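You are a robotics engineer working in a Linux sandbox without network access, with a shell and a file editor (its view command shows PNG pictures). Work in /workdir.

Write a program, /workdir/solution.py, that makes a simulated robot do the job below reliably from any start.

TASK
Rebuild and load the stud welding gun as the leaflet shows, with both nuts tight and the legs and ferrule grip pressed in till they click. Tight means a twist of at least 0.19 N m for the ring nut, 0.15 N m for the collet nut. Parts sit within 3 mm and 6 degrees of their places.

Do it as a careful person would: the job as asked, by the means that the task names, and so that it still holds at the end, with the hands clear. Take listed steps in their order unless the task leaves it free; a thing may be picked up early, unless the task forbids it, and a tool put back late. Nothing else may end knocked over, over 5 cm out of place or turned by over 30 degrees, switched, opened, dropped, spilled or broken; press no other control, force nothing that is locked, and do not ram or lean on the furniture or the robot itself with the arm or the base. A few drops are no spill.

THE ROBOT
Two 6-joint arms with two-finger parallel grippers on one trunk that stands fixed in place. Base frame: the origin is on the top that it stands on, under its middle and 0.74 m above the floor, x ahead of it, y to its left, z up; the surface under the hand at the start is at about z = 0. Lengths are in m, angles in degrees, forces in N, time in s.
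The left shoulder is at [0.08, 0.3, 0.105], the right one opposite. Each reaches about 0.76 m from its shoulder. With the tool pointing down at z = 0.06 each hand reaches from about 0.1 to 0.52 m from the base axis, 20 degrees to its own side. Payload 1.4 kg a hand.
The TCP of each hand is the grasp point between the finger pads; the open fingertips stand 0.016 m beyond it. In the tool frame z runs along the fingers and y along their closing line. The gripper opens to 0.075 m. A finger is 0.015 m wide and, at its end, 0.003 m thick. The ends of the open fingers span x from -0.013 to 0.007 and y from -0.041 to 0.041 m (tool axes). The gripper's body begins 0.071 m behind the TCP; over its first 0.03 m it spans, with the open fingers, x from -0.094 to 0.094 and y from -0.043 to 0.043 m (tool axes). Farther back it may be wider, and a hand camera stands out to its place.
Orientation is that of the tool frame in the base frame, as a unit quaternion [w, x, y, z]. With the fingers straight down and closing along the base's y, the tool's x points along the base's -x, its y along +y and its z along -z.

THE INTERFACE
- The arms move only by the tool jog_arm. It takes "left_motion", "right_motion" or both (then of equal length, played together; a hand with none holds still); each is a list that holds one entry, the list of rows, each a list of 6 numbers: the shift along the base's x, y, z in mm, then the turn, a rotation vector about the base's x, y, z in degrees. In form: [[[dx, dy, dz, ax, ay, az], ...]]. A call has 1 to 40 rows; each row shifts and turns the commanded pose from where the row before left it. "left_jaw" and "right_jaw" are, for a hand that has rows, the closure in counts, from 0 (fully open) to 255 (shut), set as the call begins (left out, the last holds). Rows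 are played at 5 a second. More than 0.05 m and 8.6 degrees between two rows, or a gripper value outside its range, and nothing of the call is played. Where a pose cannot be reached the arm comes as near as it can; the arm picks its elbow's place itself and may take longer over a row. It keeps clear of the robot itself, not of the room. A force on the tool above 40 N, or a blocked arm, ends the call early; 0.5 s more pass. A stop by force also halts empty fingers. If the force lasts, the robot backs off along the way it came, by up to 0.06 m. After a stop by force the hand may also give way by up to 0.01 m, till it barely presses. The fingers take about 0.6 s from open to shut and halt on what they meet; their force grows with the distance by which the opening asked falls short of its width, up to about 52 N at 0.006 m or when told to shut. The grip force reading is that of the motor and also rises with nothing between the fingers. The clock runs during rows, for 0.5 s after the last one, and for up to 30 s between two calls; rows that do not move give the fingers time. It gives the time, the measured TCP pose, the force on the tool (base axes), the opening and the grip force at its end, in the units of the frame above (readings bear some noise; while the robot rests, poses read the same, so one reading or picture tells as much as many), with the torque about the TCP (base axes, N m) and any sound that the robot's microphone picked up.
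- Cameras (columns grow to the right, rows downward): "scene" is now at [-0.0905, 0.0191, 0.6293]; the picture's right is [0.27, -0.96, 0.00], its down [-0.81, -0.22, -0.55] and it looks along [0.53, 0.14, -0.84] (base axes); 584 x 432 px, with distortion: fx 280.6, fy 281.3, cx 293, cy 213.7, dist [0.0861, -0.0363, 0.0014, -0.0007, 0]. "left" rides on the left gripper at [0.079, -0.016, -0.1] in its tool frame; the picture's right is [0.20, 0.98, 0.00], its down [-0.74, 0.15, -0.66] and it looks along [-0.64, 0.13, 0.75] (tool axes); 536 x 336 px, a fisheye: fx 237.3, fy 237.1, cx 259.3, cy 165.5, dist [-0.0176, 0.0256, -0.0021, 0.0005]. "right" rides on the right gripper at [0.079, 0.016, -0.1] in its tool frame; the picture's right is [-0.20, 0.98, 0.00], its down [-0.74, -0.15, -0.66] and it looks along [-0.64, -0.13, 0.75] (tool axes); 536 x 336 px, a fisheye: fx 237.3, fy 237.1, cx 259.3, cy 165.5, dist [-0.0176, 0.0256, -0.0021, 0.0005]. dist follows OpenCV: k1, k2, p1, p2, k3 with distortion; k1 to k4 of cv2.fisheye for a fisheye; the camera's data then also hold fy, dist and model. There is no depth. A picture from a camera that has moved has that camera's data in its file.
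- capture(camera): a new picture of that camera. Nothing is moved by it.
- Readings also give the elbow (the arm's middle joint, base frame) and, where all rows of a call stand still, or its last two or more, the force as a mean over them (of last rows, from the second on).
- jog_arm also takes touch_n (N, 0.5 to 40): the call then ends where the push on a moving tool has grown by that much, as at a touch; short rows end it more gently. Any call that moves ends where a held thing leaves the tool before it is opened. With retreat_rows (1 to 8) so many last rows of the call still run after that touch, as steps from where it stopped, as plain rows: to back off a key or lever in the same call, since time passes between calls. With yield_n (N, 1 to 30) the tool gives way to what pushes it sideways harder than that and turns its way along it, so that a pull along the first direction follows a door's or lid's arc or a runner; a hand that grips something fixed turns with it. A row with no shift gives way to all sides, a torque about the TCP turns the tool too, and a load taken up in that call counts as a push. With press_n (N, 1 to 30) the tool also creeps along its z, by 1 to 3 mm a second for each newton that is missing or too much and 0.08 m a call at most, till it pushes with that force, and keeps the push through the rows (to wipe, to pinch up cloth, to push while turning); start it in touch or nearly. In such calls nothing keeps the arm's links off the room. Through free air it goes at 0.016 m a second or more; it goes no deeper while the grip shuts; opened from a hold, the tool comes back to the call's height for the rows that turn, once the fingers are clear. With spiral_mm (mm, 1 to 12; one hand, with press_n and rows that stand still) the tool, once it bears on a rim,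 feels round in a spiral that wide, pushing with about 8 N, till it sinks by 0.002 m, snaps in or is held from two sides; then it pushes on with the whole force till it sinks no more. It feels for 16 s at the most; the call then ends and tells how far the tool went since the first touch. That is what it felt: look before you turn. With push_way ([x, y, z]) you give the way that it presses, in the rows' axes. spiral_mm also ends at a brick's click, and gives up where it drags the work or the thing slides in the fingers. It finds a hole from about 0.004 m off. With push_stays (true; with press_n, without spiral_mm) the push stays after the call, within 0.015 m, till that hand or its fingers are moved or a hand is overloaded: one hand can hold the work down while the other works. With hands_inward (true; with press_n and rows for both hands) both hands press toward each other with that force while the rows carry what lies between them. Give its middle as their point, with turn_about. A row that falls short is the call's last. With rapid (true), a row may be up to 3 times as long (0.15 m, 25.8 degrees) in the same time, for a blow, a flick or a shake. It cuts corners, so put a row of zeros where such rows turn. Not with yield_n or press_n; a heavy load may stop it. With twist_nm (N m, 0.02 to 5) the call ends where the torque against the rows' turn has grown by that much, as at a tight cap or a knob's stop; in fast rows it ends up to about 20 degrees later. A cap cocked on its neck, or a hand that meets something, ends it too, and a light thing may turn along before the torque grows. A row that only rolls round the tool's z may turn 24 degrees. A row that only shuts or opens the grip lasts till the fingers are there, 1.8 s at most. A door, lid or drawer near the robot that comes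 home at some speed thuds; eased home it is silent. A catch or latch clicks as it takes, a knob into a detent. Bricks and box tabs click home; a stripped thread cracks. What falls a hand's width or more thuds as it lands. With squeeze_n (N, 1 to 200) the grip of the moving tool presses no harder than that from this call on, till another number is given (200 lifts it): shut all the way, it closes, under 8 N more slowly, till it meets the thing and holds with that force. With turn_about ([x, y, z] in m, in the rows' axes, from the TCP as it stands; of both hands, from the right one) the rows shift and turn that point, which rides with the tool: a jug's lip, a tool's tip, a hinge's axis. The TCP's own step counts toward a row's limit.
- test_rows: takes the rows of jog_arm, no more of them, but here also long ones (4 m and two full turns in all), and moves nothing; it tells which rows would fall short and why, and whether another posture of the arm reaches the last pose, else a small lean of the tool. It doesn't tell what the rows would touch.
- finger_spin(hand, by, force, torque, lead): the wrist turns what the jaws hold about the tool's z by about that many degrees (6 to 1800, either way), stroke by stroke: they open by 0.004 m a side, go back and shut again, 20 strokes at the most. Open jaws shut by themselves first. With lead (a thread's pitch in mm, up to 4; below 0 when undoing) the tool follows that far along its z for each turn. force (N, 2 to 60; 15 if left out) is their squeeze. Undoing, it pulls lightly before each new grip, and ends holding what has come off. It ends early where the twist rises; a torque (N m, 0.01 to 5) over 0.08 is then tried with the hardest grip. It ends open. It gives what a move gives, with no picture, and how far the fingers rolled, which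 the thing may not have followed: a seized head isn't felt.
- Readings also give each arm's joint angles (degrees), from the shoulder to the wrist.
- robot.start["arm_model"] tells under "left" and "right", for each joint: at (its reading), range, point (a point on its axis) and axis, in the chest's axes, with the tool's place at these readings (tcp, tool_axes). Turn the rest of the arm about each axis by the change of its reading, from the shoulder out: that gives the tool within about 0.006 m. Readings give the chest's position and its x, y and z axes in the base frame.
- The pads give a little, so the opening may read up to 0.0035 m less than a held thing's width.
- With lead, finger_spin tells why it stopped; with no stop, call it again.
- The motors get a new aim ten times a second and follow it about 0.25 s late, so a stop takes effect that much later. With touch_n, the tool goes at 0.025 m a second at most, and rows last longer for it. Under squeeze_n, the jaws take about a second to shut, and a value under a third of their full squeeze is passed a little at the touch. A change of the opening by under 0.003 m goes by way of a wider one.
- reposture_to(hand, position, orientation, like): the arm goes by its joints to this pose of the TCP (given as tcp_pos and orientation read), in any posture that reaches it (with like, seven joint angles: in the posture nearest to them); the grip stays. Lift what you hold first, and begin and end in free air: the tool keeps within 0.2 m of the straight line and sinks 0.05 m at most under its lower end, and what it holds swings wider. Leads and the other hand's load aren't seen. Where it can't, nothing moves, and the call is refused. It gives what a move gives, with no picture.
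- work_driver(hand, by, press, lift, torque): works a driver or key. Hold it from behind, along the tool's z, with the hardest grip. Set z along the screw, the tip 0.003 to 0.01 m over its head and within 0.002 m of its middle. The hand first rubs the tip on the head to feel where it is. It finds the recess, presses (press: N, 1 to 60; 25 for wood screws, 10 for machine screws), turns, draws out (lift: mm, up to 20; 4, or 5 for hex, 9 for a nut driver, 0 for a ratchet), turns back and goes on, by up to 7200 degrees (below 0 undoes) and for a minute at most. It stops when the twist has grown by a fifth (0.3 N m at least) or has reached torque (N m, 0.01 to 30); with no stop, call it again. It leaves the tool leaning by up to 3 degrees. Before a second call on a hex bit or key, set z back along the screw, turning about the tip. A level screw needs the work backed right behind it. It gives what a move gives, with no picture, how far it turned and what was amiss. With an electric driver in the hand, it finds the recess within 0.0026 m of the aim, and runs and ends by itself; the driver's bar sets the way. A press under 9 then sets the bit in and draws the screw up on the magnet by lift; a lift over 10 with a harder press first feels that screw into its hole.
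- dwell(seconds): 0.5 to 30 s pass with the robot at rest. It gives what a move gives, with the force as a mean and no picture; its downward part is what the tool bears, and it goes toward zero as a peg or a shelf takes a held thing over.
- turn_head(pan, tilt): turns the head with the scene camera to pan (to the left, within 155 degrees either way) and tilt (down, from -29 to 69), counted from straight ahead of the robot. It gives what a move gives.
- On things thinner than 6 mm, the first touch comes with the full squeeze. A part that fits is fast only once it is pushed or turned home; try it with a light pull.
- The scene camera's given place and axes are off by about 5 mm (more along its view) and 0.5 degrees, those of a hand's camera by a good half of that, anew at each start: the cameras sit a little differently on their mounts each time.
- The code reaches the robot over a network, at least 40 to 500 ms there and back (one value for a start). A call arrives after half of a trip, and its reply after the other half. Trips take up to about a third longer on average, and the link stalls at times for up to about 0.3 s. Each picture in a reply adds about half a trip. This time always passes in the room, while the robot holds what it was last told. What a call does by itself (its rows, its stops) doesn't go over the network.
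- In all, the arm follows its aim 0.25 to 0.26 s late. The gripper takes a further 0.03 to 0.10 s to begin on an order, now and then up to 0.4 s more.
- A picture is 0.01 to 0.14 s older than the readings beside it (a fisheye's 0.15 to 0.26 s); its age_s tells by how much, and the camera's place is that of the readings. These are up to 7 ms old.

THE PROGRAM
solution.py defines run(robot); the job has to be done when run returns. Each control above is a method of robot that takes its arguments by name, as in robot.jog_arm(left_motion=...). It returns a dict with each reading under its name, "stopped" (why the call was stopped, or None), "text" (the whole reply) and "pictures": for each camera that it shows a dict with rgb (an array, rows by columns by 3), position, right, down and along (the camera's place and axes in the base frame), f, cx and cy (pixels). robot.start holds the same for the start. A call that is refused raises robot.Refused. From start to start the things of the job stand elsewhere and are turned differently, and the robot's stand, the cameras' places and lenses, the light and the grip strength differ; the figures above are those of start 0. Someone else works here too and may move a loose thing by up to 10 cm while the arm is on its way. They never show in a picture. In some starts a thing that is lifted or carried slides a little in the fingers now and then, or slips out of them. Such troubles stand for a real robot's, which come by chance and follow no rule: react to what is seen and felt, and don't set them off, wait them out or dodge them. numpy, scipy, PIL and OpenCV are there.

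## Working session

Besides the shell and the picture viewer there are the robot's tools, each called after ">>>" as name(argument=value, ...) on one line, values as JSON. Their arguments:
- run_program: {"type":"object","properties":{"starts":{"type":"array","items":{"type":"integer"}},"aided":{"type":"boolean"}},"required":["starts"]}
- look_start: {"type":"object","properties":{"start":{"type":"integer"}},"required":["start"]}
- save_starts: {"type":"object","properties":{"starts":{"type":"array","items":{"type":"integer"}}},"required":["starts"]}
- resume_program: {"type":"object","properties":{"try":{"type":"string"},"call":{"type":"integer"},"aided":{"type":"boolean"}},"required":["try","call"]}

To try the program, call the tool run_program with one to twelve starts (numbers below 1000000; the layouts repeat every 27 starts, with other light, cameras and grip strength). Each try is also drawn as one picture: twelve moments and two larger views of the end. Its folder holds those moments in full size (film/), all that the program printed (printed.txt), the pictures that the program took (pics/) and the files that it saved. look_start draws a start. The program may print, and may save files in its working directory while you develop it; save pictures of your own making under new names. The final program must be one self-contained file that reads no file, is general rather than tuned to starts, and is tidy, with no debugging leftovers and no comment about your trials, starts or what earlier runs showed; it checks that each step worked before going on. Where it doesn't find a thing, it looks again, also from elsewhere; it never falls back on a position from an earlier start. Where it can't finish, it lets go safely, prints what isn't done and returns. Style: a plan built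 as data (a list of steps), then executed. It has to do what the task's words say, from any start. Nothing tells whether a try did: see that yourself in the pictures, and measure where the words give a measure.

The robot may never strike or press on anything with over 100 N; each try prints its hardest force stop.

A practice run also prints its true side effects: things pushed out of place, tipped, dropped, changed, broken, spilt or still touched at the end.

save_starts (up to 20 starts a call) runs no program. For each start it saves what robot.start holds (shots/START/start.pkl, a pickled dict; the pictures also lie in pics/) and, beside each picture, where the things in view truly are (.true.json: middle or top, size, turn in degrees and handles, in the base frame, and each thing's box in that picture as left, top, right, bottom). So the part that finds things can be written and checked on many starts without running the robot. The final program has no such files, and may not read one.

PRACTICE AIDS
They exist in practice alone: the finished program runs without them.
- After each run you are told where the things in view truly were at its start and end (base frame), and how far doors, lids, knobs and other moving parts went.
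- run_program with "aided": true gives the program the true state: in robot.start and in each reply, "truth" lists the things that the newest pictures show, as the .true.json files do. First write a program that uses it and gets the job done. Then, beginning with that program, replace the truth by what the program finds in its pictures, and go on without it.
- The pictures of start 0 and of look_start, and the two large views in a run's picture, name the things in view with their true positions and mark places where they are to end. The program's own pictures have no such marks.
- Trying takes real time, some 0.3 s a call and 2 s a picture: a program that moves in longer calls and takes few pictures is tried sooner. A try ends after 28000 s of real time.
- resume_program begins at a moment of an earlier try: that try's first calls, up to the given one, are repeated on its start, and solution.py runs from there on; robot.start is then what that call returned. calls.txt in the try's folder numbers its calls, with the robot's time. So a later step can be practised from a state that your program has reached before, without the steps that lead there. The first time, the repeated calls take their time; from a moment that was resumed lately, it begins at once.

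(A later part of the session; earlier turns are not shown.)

View /workdir/tmp/a.png

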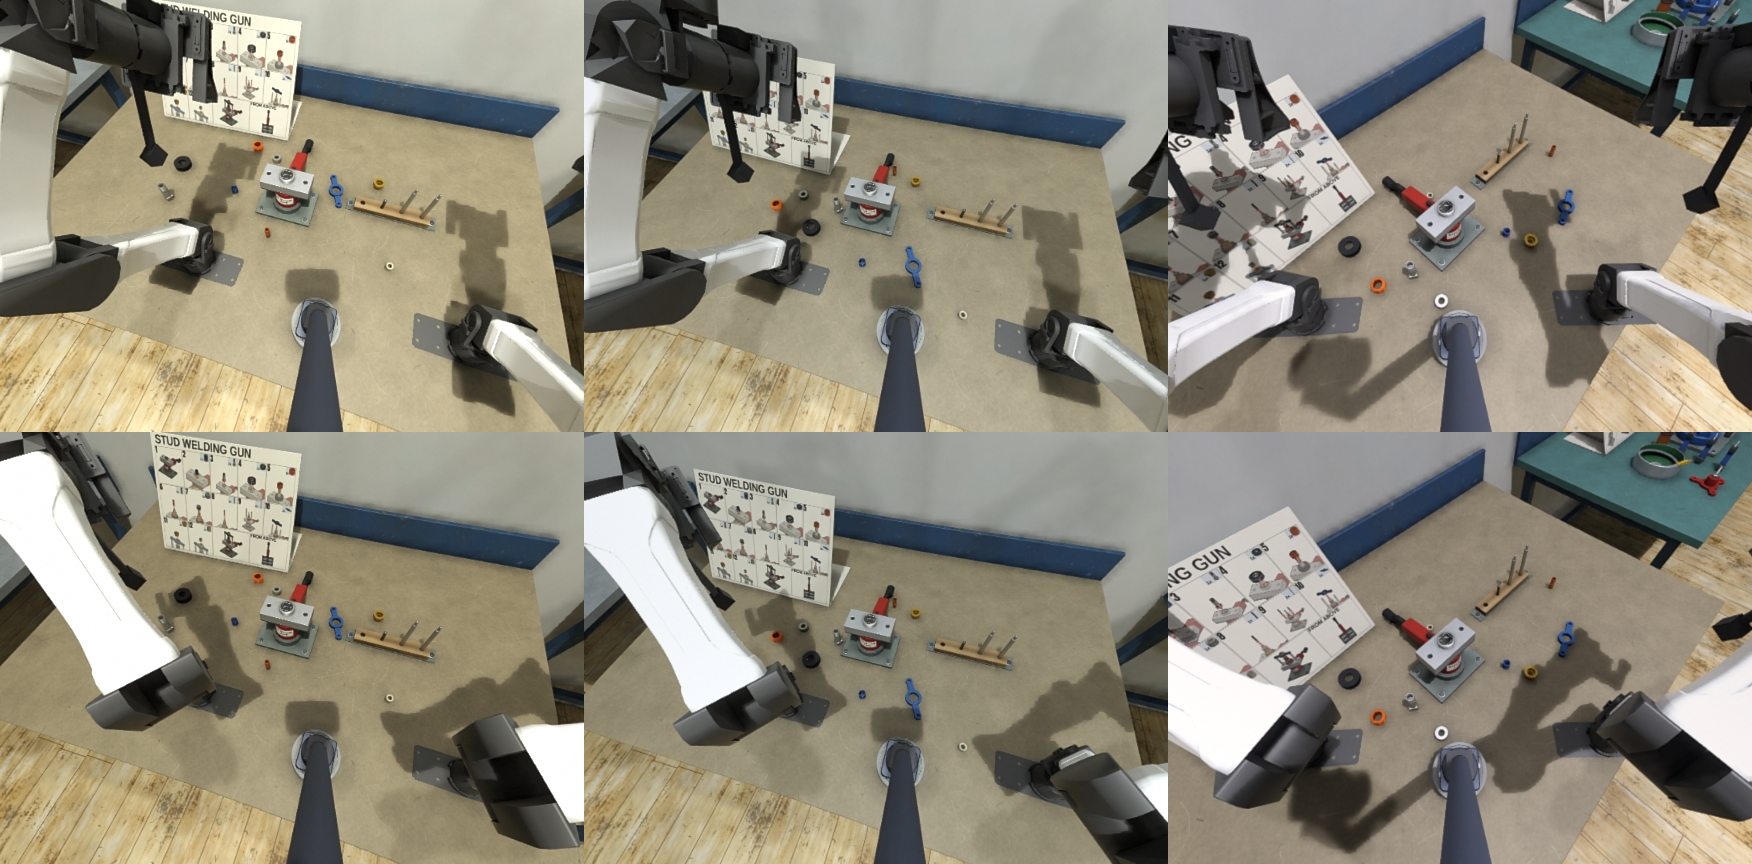

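```bash
cd /workdir && wc -l src/*.py && cat src/geo.py src/kinematics.py src/belief.py
```

```text
   182 src/arm.py
   145 src/belief.py
   202 src/fitting.py
   119 src/fixtures.py
   483 src/geo.py
   136 src/grasps.py
   196 src/handling.py
    80 src/kinematics.py
    46 src/plan.py
   129 src/screwing.py
    57 src/search.py
   147 src/sight.py
   129 src/space.py
   110 src/things.py
    97 src/world.py
  2258 total
from contextlib import contextmanager, suppress
from dataclasses import dataclass

import cv2
import numpy as np
from scipy.spatial import ConvexHull
from scipy.spatial.transform import Rotation

# ---------------------------------------------------------------- poses (mm, degrees)

RAD = np.pi / 180
UP = np.array([0.0, 0.0, 1.0])


def norm(v):
    return float(np.linalg.norm(v))


def unit(v):
    v = np.asarray(v, float)
    return v / (np.linalg.norm(v, axis=-1, keepdims=True) + 1e-12)


def wrap(angle, period=360.0):
    return (angle + period / 2) % period - period / 2


def bearing(v):
    return float(np.arctan2(v[1], v[0]) / RAD)


def rot(vector):
    return cv2.Rodrigues(np.asarray(vector, float) * RAD)[0]


def rotvec(R):
    return Rotation.from_matrix(R[:3, :3]).as_rotvec() / RAD


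def rot_x(a):
    return rot([a, 0, 0])


def rot_y(a):
    return rot([0, a, 0])


def rot_z(a):
    return rot([0, 0, a])


def pose(p=(0, 0, 0), R=None):
    T = np.eye(4)
    T[:3, 3] = p
    if R is not None:
        T[:3, :3] = R
    return T


def inv(T):
    return pose(-T[:3, :3].T @ T[:3, 3], T[:3, :3].T)


def apply(T, points):
    return np.asarray(points, float) @ T[:3, :3].T + T[:3, 3]


def twist(d):
    """The pose for a shift d[:3] and a rotation vector d[3:]."""
    return pose(d[:3], rot(d[3:]))


def untwist(T):
    return np.concatenate([T[:3, 3], rotvec(T)])


def shifted(T, v):
    return pose(T[:3, 3] + v, T[:3, :3])


def turned(T, vector, about):
    R = rot(vector)
    return pose(about + R @ (T[:3, 3] - about), R @ T[:3, :3])


def lean(T):
    """The angle between a pose's z and the vertical."""
    return float(np.arccos(np.clip(T[2, 2], -1, 1)) / RAD)


# ---------------------------------------------------------------- shapes

SKIN = 0.35


class Lathe:
    """A solid of revolution about a vertical axis; the profile runs anticlockwise in (r, z)."""

    def __init__(self, profile, at=(0, 0), rims=None, sides=None):
        self.profile = np.array(profile, float)
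        self.at = np.array([*at, 0.0])
        count = len(profile)
        self.rims = [i for i in (range(count) if rims is None else rims) if profile[i][0] > 0]
        self.sides = list(range(count) if sides is None else sides)
        self.radius = self.profile[:, 0].max()
        self.low, self.high = self.profile[:, 1].min(), self.profile[:, 1].max()
        self.corners = self.at + [(x, y, z) for x in (-self.radius, self.radius)
                                  for y in (-self.radius, self.radius) for z in (self.low, self.high)]
        self.table = None

    def curves(self, eye):
        found = [("ring", self.at + [0, 0, z], r) for r, z in self.profile[self.rims]]
        d = eye - self.at
        far, way = np.hypot(d[0], d[1]) + 1e-6, np.arctan2(d[1], d[0])
        for i in self.sides:
            (r0, z0), (r1, z1) = self.profile[i], self.profile[(i + 1) % len(self.profile)]
            if z1 > z0 and r0 > 0:
                cos = np.clip((r0 + (d[2] - z0) * (r1 - r0) / (z1 - z0)) / far, -1, 1)
                for a in way + np.arccos(cos) * np.array([1, -1]):
                    e = np.array([np.cos(a), np.sin(a), 0])
                    found.append(("line" if abs(cos) < 1 else "none",
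                                  self.at + r0 * e + z0 * UP, self.at + r1 * e + z1 * UP))
        return found

    def distance(self, points):
        out = np.hypot(points[:, 0] - self.at[0], points[:, 1] - self.at[1]) - self.radius
        off = np.maximum(self.low - points[:, 2], points[:, 2] - self.high)
        return np.hypot(out.clip(0), off.clip(0)) + np.minimum(np.maximum(out, off), 0)

    def hides(self, points, eye):
        if self.table is None:
            outline = self.profile - [0, self.low]
            outline[outline[:, 0] <= 0, 0] = -2
            table = np.zeros((int((self.high - self.low) * 8) + 17, int(self.radius * 8) + 26), np.uint8)
            cv2.fillPoly(table, [np.round(outline * 8 + [16, 8]).astype(np.int32)], 1)
            self.table = cv2.distanceTransform(table, cv2.DIST_L2, 3) > SKIN * 8 + 0.5
        p, d = points - self.at, unit(eye - points)
        a = d[:, 0] ** 2 + d[:, 1] ** 2 + 1e-9
        b = (p[:, :2] * d[:, :2]).sum(1)
        root = np.sqrt(np.maximum(b * b - a * ((p[:, :2] ** 2).sum(1) - self.radius ** 2), 0))
        ends = (np.array([self.low, self.high]) - p[:, 2:]) / (d[:, 2:] + 1e-9)
        near = np.maximum(np.maximum((-b - root) / a, ends.min(1)), 0)
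        far = np.minimum(np.minimum((-b + root) / a, ends.max(1)), np.linalg.norm(eye - points, axis=1))
        hidden = np.zeros(len(points), bool)
        i = np.flatnonzero(far > near)
        t = near[i, None] + (far - near)[i, None] * np.linspace(0, 1, 28)
        q = p[i, None] + d[i, None] * t[..., None]
        row = np.round((q[..., 2] - self.low) * 8 + 8).astype(int)
        hidden[i] = self.table[row, np.round(np.hypot(q[..., 0], q[..., 1]) * 8 + 16).astype(int)].any(1)
        return hidden


class Hull:
    """A convex solid; edges are the corner pairs that show in pictures (by default all creases)."""

    def __init__(self, corners, edges=None):
        self.corners = np.array(corners, float)
        hull = ConvexHull(self.corners)
        self.planes = np.unique(hull.equations.round(5), axis=0)
        if edges is None:
            edges = sorted({tuple(sorted(set(hull.simplices[i]) & set(hull.simplices[j])))
                            for i, near in enumerate(hull.neighbors) for j in near
                            if hull.equations[i, :3] @ hull.equations[j, :3] < 0.95})
        self.edges = edges

    def curves(self, eye):
        return [("line", self.corners[i], self.corners[j]) for i, j in self.edges]

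    def distance(self, points):
        return (points @ self.planes[:, :3].T + self.planes[:, 3]).max(1)

    def hides(self, points, eye):
        height = points @ self.planes[:, :3].T + self.planes[:, 3] + SKIN
        rise = (eye - points) @ self.planes[:, :3].T + 1e-9
        t = -height / rise
        return np.where(rise < 0, t, 0).max(1).clip(0) < np.where(rise > 0, t, 1).min(1).clip(None, 1)


class Mark:
    """Edges that lie on the surface of a solid."""

    def __init__(self, *curves):
        self.lines = [(kind, np.array(a, float), np.array(b, float)) for kind, a, b in curves]
        self.corners = np.zeros((0, 3))

    def curves(self, eye):
        return self.lines

    def distance(self, points):
        return np.full(len(points), np.inf)

    def hides(self, points, eye):
        return np.zeros(len(points), bool)


class Balls:
    """Balls (x, y, z, radius) that stand for something in the way."""

    def __init__(self, balls):
        self.balls = balls

    def hides(self, points, eye):
        rays, centres = unit(points - eye), self.balls[:, :3] - eye
        along = (rays @ centres.T).clip(0, np.linalg.norm(points - eye, axis=1)[:, None])
        return ((centres ** 2).sum(1) - 2 * along * (rays @ centres.T) + along ** 2 < self.balls[:, 3] ** 2).any(1)


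def box(x, y, z, edges=None):
    return Hull([(a, b, c) for a in x for b in y for c in z], edges)


def tube(inner, outer, low, high, at=(0, 0), **shown):
    return Lathe([(inner, low), (outer, low), (outer, high), (inner, high)], at, **shown)


def edge_points(shape, eye, spacing, counts=None):
    """Points on the edges of a shape (a list of solids) seen from eye, their tangents and curves."""
    curves = [c for solid in shape for c in solid.curves(eye)]
    if counts is None:
        counts = [0 if kind == "none" else
                  int(max(6, 2 * np.pi * b / spacing) if kind == "ring" else norm(b - a) / spacing)
                  for kind, a, b in curves]
    points, tangents = [], []
    for (kind, a, b), n in zip(curves, counts):
        t = (np.arange(n) + 0.5) / max(n, 1)
        if kind == "ring":
            c, s = np.cos(2 * np.pi * t), np.sin(2 * np.pi * t)
            points.append(a + b * np.stack([c, s, 0 * t], 1))
            tangents.append(np.stack([-s, c, 0 * t], 1))
        else:
            points.append(a + (b - a) * t[:, None])
            tangents.append(np.tile(unit(b - a), (n, 1)))
    return np.concatenate(points), np.concatenate(tangents), np.repeat(np.arange(len(counts)), counts)


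def hidden(points, bodies):
    """Which points (camera frame) lie behind one of the bodies, given as (shape, pose in camera)."""
    mask = np.zeros(len(points), bool)
    for shape, T in bodies:
        back = inv(T)
        local = apply(back, points)
        for solid in shape:
            left = np.flatnonzero(~mask)
            mask[left] = solid.hides(local[left], back[:3, 3])
    return mask


# ---------------------------------------------------------------- pictures

@dataclass(frozen=True)
class Tint:
    """A colour against the table's, in logarithms: the range of its brightness, its red and its blue over
    green, and how much these two scatter."""
    brightness: tuple
    hue: tuple
    scatter: tuple

    def likeness(self, tints):
        light, hue = tints[..., 0], tints[..., 1:]
        if norm(self.hue) > 0.3:
            hue = hue * np.minimum(1, 1.1 * norm(self.hue) / (np.hypot(hue[..., :1], hue[..., 1:]) + 1e-6))
        off = (hue - np.float32(self.hue)) / np.float32(self.scatter)
        return np.exp(-0.5 * (off[..., 0] ** 2 + off[..., 1] ** 2 + ((light - light.clip(*self.brightness)) / 0.08) ** 2))


BENCH = Tint((-1.2, 0.04), (0.005, -0.02), (0.02, 0.035))
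PRINT = "fine dark strokes"


class Picture:
    def __init__(self, data):
        u, _, v = np.linalg.svd(np.array([data["right"], data["down"], data["along"]], float).T)
        self.given = pose(np.array(data["position"]) * 1000, u @ v)
        self.rgb = np.ascontiguousarray(data["rgb"])
        self.f = np.array([data["f"], data.get("fy", data["f"])], float)
        self.c = np.array([data["cx"], data["cy"]], float)
        self.k = np.array([*data.get("dist", ()), 0, 0, 0, 0, 0], float)
        self.fisheye = data.get("model") == "fisheye"
        self.size = np.array(self.rgb.shape[1::-1])
        root = np.sqrt(self.rgb.astype(np.float32) + 12) * 20
        mix = np.array([[0.3, 0.5, 0.2], [1.1, -1.1, 0], [0.5, 0.5, -1.0]], np.float32)
        self.tones = cv2.GaussianBlur(root @ mix.T, (0, 0), 0.55)
        self.fields, self.tints = {}, None

    def calibrate(self, pixels, before=None):
        """Relates all colours to that of the lit table, which most of these pixels show; returns that colour."""
        logs = np.log(cv2.GaussianBlur(self.rgb.astype(np.float32), (0, 0), 0.5) + 8)
        tints = logs @ np.array([[1 / 3, 1, 0], [1 / 3, -1, -1], [1 / 3, 0, 1]], np.float32)
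        table = before
        if len(pixels):
            found = self.sample(pixels[:, None], tints)[:, 0]
            usual = np.median(found, 0) if before is None else before
            found = found[np.abs(found - usual)[:, 1:].max(1) < 0.04]
            if len(found) > 40 or before is None:
                table = np.median(found[found[:, 0] >= np.median(found[:, 0])], 0)
        self.tints = tints - table.astype(np.float32)
        return table

    def evidence(self, tint, blur=0):
        """For each pixel how likely it shows this tint (from 0 to 1), smeared by blur pixels."""
        if (tint, blur) not in self.fields:
            if blur:
                found = cv2.GaussianBlur(self.evidence(tint), (0, 0), blur)
            elif tint is PRINT:
                light = np.ascontiguousarray(self.tints[..., 0])
                strokes = cv2.morphologyEx(light, cv2.MORPH_BLACKHAT, np.ones((7, 7))) * (1 - self.evidence(BENCH))
                found = np.minimum(cv2.GaussianBlur((strokes - 0.04).clip(0, 0.3), (0, 0), 3) * 25, 1)
            else:
                like = tint.likeness(self.tints)
                found = like / (like + 0.06 + (0 if tint is BENCH else self.evidence(BENCH)))
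            self.fields[tint, blur] = found
        return self.fields[tint, blur]

    def field(self, blur):
        """The direction of the edges at each pixel (as a doubled angle), smeared by blur pixels."""
        if blur not in self.fields:
            gx = cv2.Sobel(self.tones, cv2.CV_32F, 1, 0) / 8
            gy = cv2.Sobel(self.tones, cv2.CV_32F, 0, 1) / 8
            xx, xy, yy = (gx * gx).sum(2), (gx * gy).sum(2), (gy * gy).sum(2)
            power = xx + yy
            around = cv2.GaussianBlur(power, (0, 0), 1.5)
            field = np.dstack([xx - yy, 2 * xy]) / (0.3 * power + 1.4 * around + 12)[..., None]
            self.fields[blur] = cv2.GaussianBlur(field, (0, 0), blur) * np.hypot(1, blur) if blur else field
        return self.fields[blur]

    def project(self, points):
        X, k = np.asarray(points, float), self.k
        if self.fisheye:
            r = np.hypot(X[..., 0], X[..., 1]) + 1e-9
            t = np.arctan2(r, X[..., 2]).clip(0, 1.6)
            s = t * t
            m = X[..., :2] * (t * (1 + s * (k[0] + s * (k[1] + s * (k[2] + s * k[3])))) / r)[..., None]
        else:
            x, y = (np.moveaxis(X[..., :2], -1, 0) / np.maximum(X[..., 2], 1e-3)).clip(-1.6, 1.6)
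            s = x * x + y * y
            g = 1 + s * (k[0] + s * (k[1] + s * k[4]))
            m = np.stack([x * g + 2 * k[2] * x * y + k[3] * (s + 2 * x * x),
                          y * g + k[2] * (s + 2 * y * y) + 2 * k[3] * x * y], -1)
        return m * self.f + self.c

    def ray(self, pixels):
        aim = (np.asarray(pixels, float) - self.c) / self.f
        m = aim.copy()
        for _ in range(12):
            r = np.linalg.norm(m, axis=-1, keepdims=True) + 1e-9
            d = np.concatenate([m * np.sin(r) / r, np.cos(r)] if self.fisheye else [m, np.ones_like(r)], -1)
            m = m + aim - (self.project(d) - self.c) / self.f
        return unit(d)

    def shows(self, pixels, border=4):
        inside = ((pixels >= border) & (pixels <= self.size - 1 - border)).all(-1)
        if self.fisheye:
            inside &= np.linalg.norm(pixels - self.c, axis=-1) < 258 - border
        return inside

    def sample(self, pixels, image=None):
        image = self.tones if image is None else image
        grid = np.asarray(pixels, np.float32).reshape(len(pixels), -1, 2)
        values = cv2.remap(image, grid, None, cv2.INTER_LINEAR, borderMode=cv2.BORDER_REPLICATE)
        return values.reshape(pixels.shape[:-1] + image.shape[2:])

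    def edges_across(self, pixels, normals, reach):
        """Offsets along each normal and the strength of the edge peaks found there (0 where none)."""
        steps = np.arange(-reach - 1.5, reach + 1.6, 0.5)
        along = normals[:, ::-1] * [1, -1]
        line = pixels[:, None] + normals[:, None] * steps[:, None]
< truncated lines 384-400 >
... = picture, tint
        eye = inv(T)[:3, 3]
        points, tangents, curve = edge_points(shape, eye, 2 * norm(eye) / picture.f[0])
        X, along = apply(T, points), tangents @ T[:3, :3].T
        keep = (X[:, 2] > 10) & picture.shows(picture.project(X)) & (np.abs((unit(X) * along).sum(1)) < 0.95)
        keep[keep] = ~hidden(X[keep], [(shape, T), *bodies])
        self.points, self.tangents, self.curve = points[keep], tangents[keep], curve[keep]
        self.outward = np.zeros(len(self))
        if tint is not None:
            aside = unit(np.cross(along, X))[keep] * max(1.0, norm(eye) / picture.f[0])
            ahead, behind = (hidden(3 * (X[keep] + sign * aside), [(shape, T)]) for sign in (1, -1))
            self.outward = behind * 1.0 - ahead

    def __len__(self):
        return len(self.points)

    def project(self, T):
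        pixels = self.picture.project(apply(T, self.points))
        along = unit(self.picture.project(apply(T, self.points + 0.05 * self.tangents)) - pixels)
        return pixels, along[:, ::-1] * [1, -1]

    def jacobian(self, T, pixels, normals):
        """How far each point moves across its edge for a twist of the shape in its own frame."""
        X = apply(T, self.points)
        g = np.stack([((self.picture.project(X + 0.01 * T[:3, i]) - pixels) * normals).sum(1) * 100
                      for i in range(3)], 1)
        return np.hstack([g, np.cross(self.points, g) * RAD])

    def match(self, pixels, normals, spread):
        """For each point the offset to its likeliest edge, and how much that is to be trusted."""
        offsets, strength = self.picture.edges_across(pixels, normals, float(np.ceil(2.5 * spread)))
        clear = strength ** 2 / (strength ** 2 + 6.0 ** 2)
        likely = clear * strength ** 0.3 * np.exp(-0.5 * (offsets / spread) ** 2)
        rows, best = np.arange(len(pixels)), likely.argmax(1)
        found = offsets[rows, best]
        trust = clear[rows, best] * np.exp(-0.5 * (found / spread) ** 2)
        return found, trust * likely[rows, best] / (likely.sum(1) + 1e-9)

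    def equations(self, T, blur):
        """Six equations of unit noise for the twist that lays the outline on the edges, and the mean trust."""
        pixels, normals = self.project(T)
        offsets, trust = self.match(pixels, normals, blur)
        rows = np.column_stack([self.jacobian(T, pixels, normals), offsets])
        weight = trust / (0.75 * blur) ** 2
        member = (self.curve == np.unique(self.curve)[:, None]) * weight
        shared = member @ rows
        normal = rows.T @ (rows * weight[:, None]) - shared.T @ (shared / (member.sum(1) + EDGE_BIAS ** -2)[:, None])
        power, axes = np.linalg.eigh(normal[:6, :6])
        root = np.sqrt(power.clip(1e-9))
        return (axes * root).T, axes.T @ normal[:6, 6] / root, float(trust.mean())

    def score(self, T, twists, blur, most=160):
        """How well the picture's edges agree with the outline after each of the twists."""
        pick = slice(None, None, max(1, len(self) // most))
        pixels, normals = (v[pick] for v in self.project(T))
        moved = pixels[:, None] + np.einsum("nij,kj->nki", self.flow(T)[pick], twists, optimize=True)
        field = self.picture.sample(moved, self.picture.field(blur))
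        doubled = np.stack([normals[:, 0] ** 2 - normals[:, 1] ** 2, 2 * normals.prod(1)], 1)
        score = np.einsum("nki,ni->k", field, doubled.astype(np.float32), optimize=True) / len(pixels)
        return score + self.border(moved, normals, self.outward[pick], blur)

    def border(self, pixels, normals, outward, blur):
        """For pixels (n, k, 2), by how much the tint falls off across the silhouette."""
        rim = outward != 0
        if not rim.any():
            return np.zeros(pixels.shape[1])
        step = (normals * outward[:, None])[rim, None] * (1.2 + 0.6 * blur)
        evidence = self.picture.evidence(self.tint, blur)
        inner, outer = (self.picture.sample(pixels[rim] + sign * step, evidence) for sign in (-1, 1))
        return (inner - outer).mean(0)

    def contrast(self, T):
        pixels, normals = self.project(T)
        return float(self.border(pixels[:, None], normals, self.outward, 0)[0])

    def flow(self, T):
        """How each point moves in the picture for a twist of the shape."""
        X = apply(T, self.points)
        g = np.stack([self.picture.project(X + 0.01 * T[:3, i]) - self.picture.project(X)
                      for i in range(3)], 2) * 100
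        return np.concatenate([g, np.cross(self.points[:, None], g) * RAD], 2)

    def search(self, T, covariance):
        """The twist within the covariance that best lays the outline on the picture."""
        flow = self.flow(T)
        values, vectors = np.linalg.eigh(covariance)
        root = vectors * np.sqrt(values.clip(0))
        power, axes = np.linalg.eigh(root.T @ np.einsum("nij,nik->jk", flow, flow) @ root / len(self))
        sigma = np.sqrt(power.clip(1e-12))
        basis, sigma = (root @ axes)[:, sigma > 0.5], sigma[sigma > 0.5]
        rng = np.random.default_rng(0)
        count = int(min(12000, 40 * np.prod(1 + sigma * 1.2)))
        z = rng.normal(size=(count, len(sigma))) * 1.25
        z[0] = 0
        cost = min(0.02, 1.0 / len(self))
        for blur, keep, step in ((2.0, 60, 1.6), (1.2, 40, 1.0), (1.2, 20, 0.7), (0, 8, 0.4), (0, 1, 0)):
            z = z[np.argsort(cost * (z * z).sum(1) - self.score(T, z @ basis.T, blur))[:keep]]
            if step:
                z = np.concatenate([z, (z[:, None] + rng.normal(size=(keep, 30, len(sigma)))
                                        * np.minimum(step / sigma, 0.7)).reshape(keep * 30, len(sigma))])
        return basis @ z[0]
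from geo import *

# ---------------------------------------------------------------- the arms' geometry

SIDES = ("left", "right")
SHOULDER = {"left": np.array([60.0, 300, 105]), "right": np.array([60.0, -300, 105])}
LIMITS = {"left": np.array([[-173.0, -88, -88, -178, -88, -118], [148, 118, 85, -2, 88, 118]]),
          "right": np.array([[-148.0, -88, -88, -178, -88, -118], [173, 118, 85, -2, 88, 118]])}
LINKS = ((0, 0, 0), (20, 0, 0), (0, 0, 264), (245, 0, 60), (0, 0, -74), (0, 0, 0))
AXES = (2, 1, 1, 1, 0, 2)
DOWN = np.diag([-1.0, 1, -1])
TOOL = pose((-44, 0, -166.3), DOWN)


def pointing(yaw, pitch):
    """The tool's orientation with its fingers tipped from straight down by pitch toward yaw."""
    return rot_z(yaw) @ rot_y(-pitch) @ DOWN


def link_poses(side, q):
    """The poses of the six links and of the tool, for joint angles of shape (..., 6)."""
    q = np.asarray(q, float) * RAD
    T, poses = pose(SHOULDER[side]), []
    for j, (link, axis) in enumerate(zip(LINKS, AXES)):
        a, b = (axis + 1) % 3, (axis + 2) % 3
        joint = np.tile(pose(link), q.shape[:-1] + (1, 1))
        joint[..., a, a] = joint[..., b, b] = np.cos(q[..., j])
        joint[..., b, a], joint[..., a, b] = np.sin(q[..., j]), -np.sin(q[..., j])
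        T = T @ joint
        poses.append(T)
    return np.stack(poses + [T @ TOOL], -3)


def forward(side, q):
    return link_poses(side, q)[..., 6, :, :]


def joint_rates(side, q, point=None):
    """Shift of a point (by default the TCP) and turn of the tool per degree of each joint."""
    poses = link_poses(side, q)
    axes = poses[np.arange(6), :3, AXES]
    point = poses[6, :3, 3] if point is None else point
    return np.hstack([np.cross(axes, point - poses[:6, :3, 3]) * RAD, axes]).T


def inverse(side, T):
    """Joint angles for tool poses of shape (..., 4, 4); NaN where the arm is too short."""
    wrist = T @ inv(TOOL)
    x, y, z = np.moveaxis(wrist[..., :3, 3] - SHOULDER[side], -1, 0)
    turn = np.arctan2(y, x)
    cos, sin = np.cos(turn)[..., None], np.sin(turn)[..., None]
    ahead = cos * wrist[..., 0, :3] + sin * wrist[..., 1, :3]
    across = cos * wrist[..., 1, :3] - sin * wrist[..., 0, :3]
    slope = np.arctan2(ahead[..., 2], wrist[..., 2, 2])
    r = np.hypot(x, y) - LINKS[1][0] - LINKS[4][2] * np.sin(slope)
    z = z - LINKS[4][2] * np.cos(slope)
    upper, fore, far = LINKS[2][2], norm(LINKS[3]), np.hypot(r, z)
    bend = (upper ** 2 + far ** 2 - fore ** 2) / (2 * upper * far)
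    lift = np.arctan2(r, z) - np.arccos(np.where(np.abs(bend) <= 1, bend, np.nan))
    elbow = np.arctan2(r - upper * np.sin(lift), z - upper * np.cos(lift)) - np.arctan2(LINKS[3][0], LINKS[3][2])
    return np.stack([turn, lift, elbow - lift, slope - elbow, -np.arcsin(across[..., 2].clip(-1, 1)),
                     np.arctan2(across[..., 0], across[..., 1])], -1) / RAD


def joint_room(side, q):
    """How far the joint nearest to its end is from it."""
    return np.nan_to_num(np.minimum(q - LIMITS[side][0], LIMITS[side][1] - q).min(-1), nan=-99)


def between(a, b, step):
    """Evenly spaced values after a up to b, no component moving by more than step."""
    count = max(1, int(np.ceil(np.abs((np.asarray(b, float) - a) / step).max() - 1e-6)))
    return [a + (np.asarray(b, float) - a) * (i + 1) / count for i in range(count)]


def straight(A, B, mm, degrees):
    """Poses after A up to B along a straight line."""
    shift, turn = B[:3, 3] - A[:3, 3], rotvec(B[:3, :3] @ A[:3, :3].T)
    return [pose(A[:3, 3] + t * shift, rot(t * turn) @ A[:3, :3])
            for t in between(0.0, 1.0, 1 / max(norm(shift) / mm, norm(turn) / degrees, 1))]
from kinematics import *

# ---------------------------------------------------------------- what is where: one Kalman filter


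def adjoint(T):
    """Turns a twist in the frame T into the same twist in T's parent."""
    R, p = T[:3, :3], T[:3, 3]
    return np.block([[R, np.cross(p, R.T).T * RAD], [np.zeros((3, 3)), R]])


def spread(sigma, about=None):
    """The covariance of a twist with these deviations along the axes of the frame about."""
    covariance = np.diag(np.square(sigma, dtype=float))
    return covariance if about is None else adjoint(about) @ covariance @ adjoint(about).T


class Belief:
    """The joint uncertainty of all frames: hands, cameras, fixtures and parts."""

    def __init__(self):
        self.frames = []
        self.covariance = np.zeros((0, 0))

    def add(self, sigma):
        start = len(self.covariance)
        self.covariance = np.pad(self.covariance, (0, len(sigma)))
        self.covariance[start:, start:] = spread(sigma)
        return slice(start, start + len(sigma))

    def relative(self, a, b):
        """The pose of frame b in frame a (None is the table), and its derivative by the state."""
        if a is None:
            return b.pose, b.jacobian()
        T = inv(a.pose) @ b.pose
        return T, b.jacobian() - adjoint(inv(T)) @ a.jacobian()

    def doubt(self, a, b):
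        J = self.relative(a, b)[1]
        return J @ self.covariance @ J.T

    def fuse(self, a, b, weights, values):
        """Takes in that weights @ (the error twist of b in a) was measured as values, at unit noise."""
        H = weights @ self.relative(a, b)[1]
        cross = self.covariance @ H.T
        gain = cross @ np.linalg.inv(H @ cross + np.eye(len(H)))
        self.covariance = self.covariance - gain @ cross.T
        self.covariance = (self.covariance + self.covariance.T) / 2
        for frame in self.frames:
            frame.correct(gain @ values)

    def rewrite(self, slot, rows, noise):
        """Replaces the errors in slot by rows @ (the state's error) plus noise."""
        F = np.eye(len(self.covariance))
        F[slot] = rows
        self.covariance = F @ self.covariance @ F.T
        self.covariance[slot, slot] += noise


class Frame:
    """An uncertain pose that rides on a parent frame, or stands on the table."""

    def __init__(self, belief, T, sigma, parent=None):
        self.belief, self.local, self.parent = belief, T, parent
        self.slot = belief.add(sigma)
        belief.frames.append(self)

    @property
    def pose(self):
        return self.local if self.parent is None else self.parent.pose @ self.local

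    @property
    def position(self):
        return self.pose[:3, 3]

    def own_rows(self):
        return np.eye(len(self.belief.covariance))[self.slot]

    def jacobian(self):
        if self.parent is None:
            return self.own_rows()
        return self.own_rows() + adjoint(inv(self.local)) @ self.parent.jacobian()

    def correct(self, error):
        self.local = self.local @ twist(error[self.slot])

    def put(self, T, sigma, parent=None):
        """Forgets all that was known and starts from T in the parent."""
        self.local, self.parent = T, parent
        self.belief.rewrite(self.slot, 0, spread(sigma))

    def ride(self, parent):
        """Stays where it is, but from now on moves with this parent."""
        self.local, rows = self.belief.relative(parent, self)
        self.parent = parent
        self.belief.rewrite(self.slot, rows, 0)

    def loosen(self, sigma, about=None):
        self.belief.covariance[self.slot, self.slot] += spread(sigma, about)

    def tie(self, other, T, sigma, about=None):
        """Takes in that this frame lies at T in the other, within sigma along the axes of about."""
        weights = np.diag(1 / np.array(sigma, float)) @ adjoint(np.eye(4) if about is None else inv(about))
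        error = untwist(inv(self.belief.relative(other, self)[0]) @ T)
        self.belief.fuse(other, self, weights, weights @ error)


class Wrist(Frame):
    """Where a hand truly is: the read joints plus their offsets, a shift, and a drifting rest."""

    DRIFT = np.array([0.8, 0.8, 0.8, 0.25, 0.25, 0.25])
    PLAY = 3.5 * DRIFT

    def __init__(self, belief, side):
        super().__init__(belief, np.eye(4), self.DRIFT)
        self.side, self.joints, self.offsets = side, None, np.zeros(9)
        self.offset_slot = belief.add([1.0, 0.8, 0.8, 2.6, 2.2, 2.6, 11, 9, 4])

    def true(self, q):
        return pose(self.offsets[6:]) @ forward(self.side, q + self.offsets[:6]) @ self.local

    def joints_for(self, T):
        """What the joints have to read for the hand to be truly at T."""
        return inverse(self.side, pose(-self.offsets[6:]) @ T @ inv(self.local)) - self.offsets[:6]

    @property
    def pose(self):
        return self.true(self.joints)

    def jacobian(self):
        J, back = self.own_rows(), self.pose[:3, :3].T
        rates = np.hstack([joint_rates(self.side, self.joints + self.offsets[:6]), np.eye(6, 3)])
        J[:, self.offset_slot] = np.kron(np.eye(2), back) @ rates
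        return J

    def correct(self, error):
        super().correct(error)
        self.offsets = self.offsets + error[self.offset_slot]

    def move(self, joints):
        if self.joints is not None and norm(joints - self.joints) > 0.15:
            kept = np.exp(-0.01 - norm(joints - self.joints) / 120)
            self.local = twist(kept * untwist(self.local))
            self.belief.rewrite(self.slot, kept * self.own_rows(), spread(self.DRIFT) * (1 - kept ** 2))
        self.joints = joints
```

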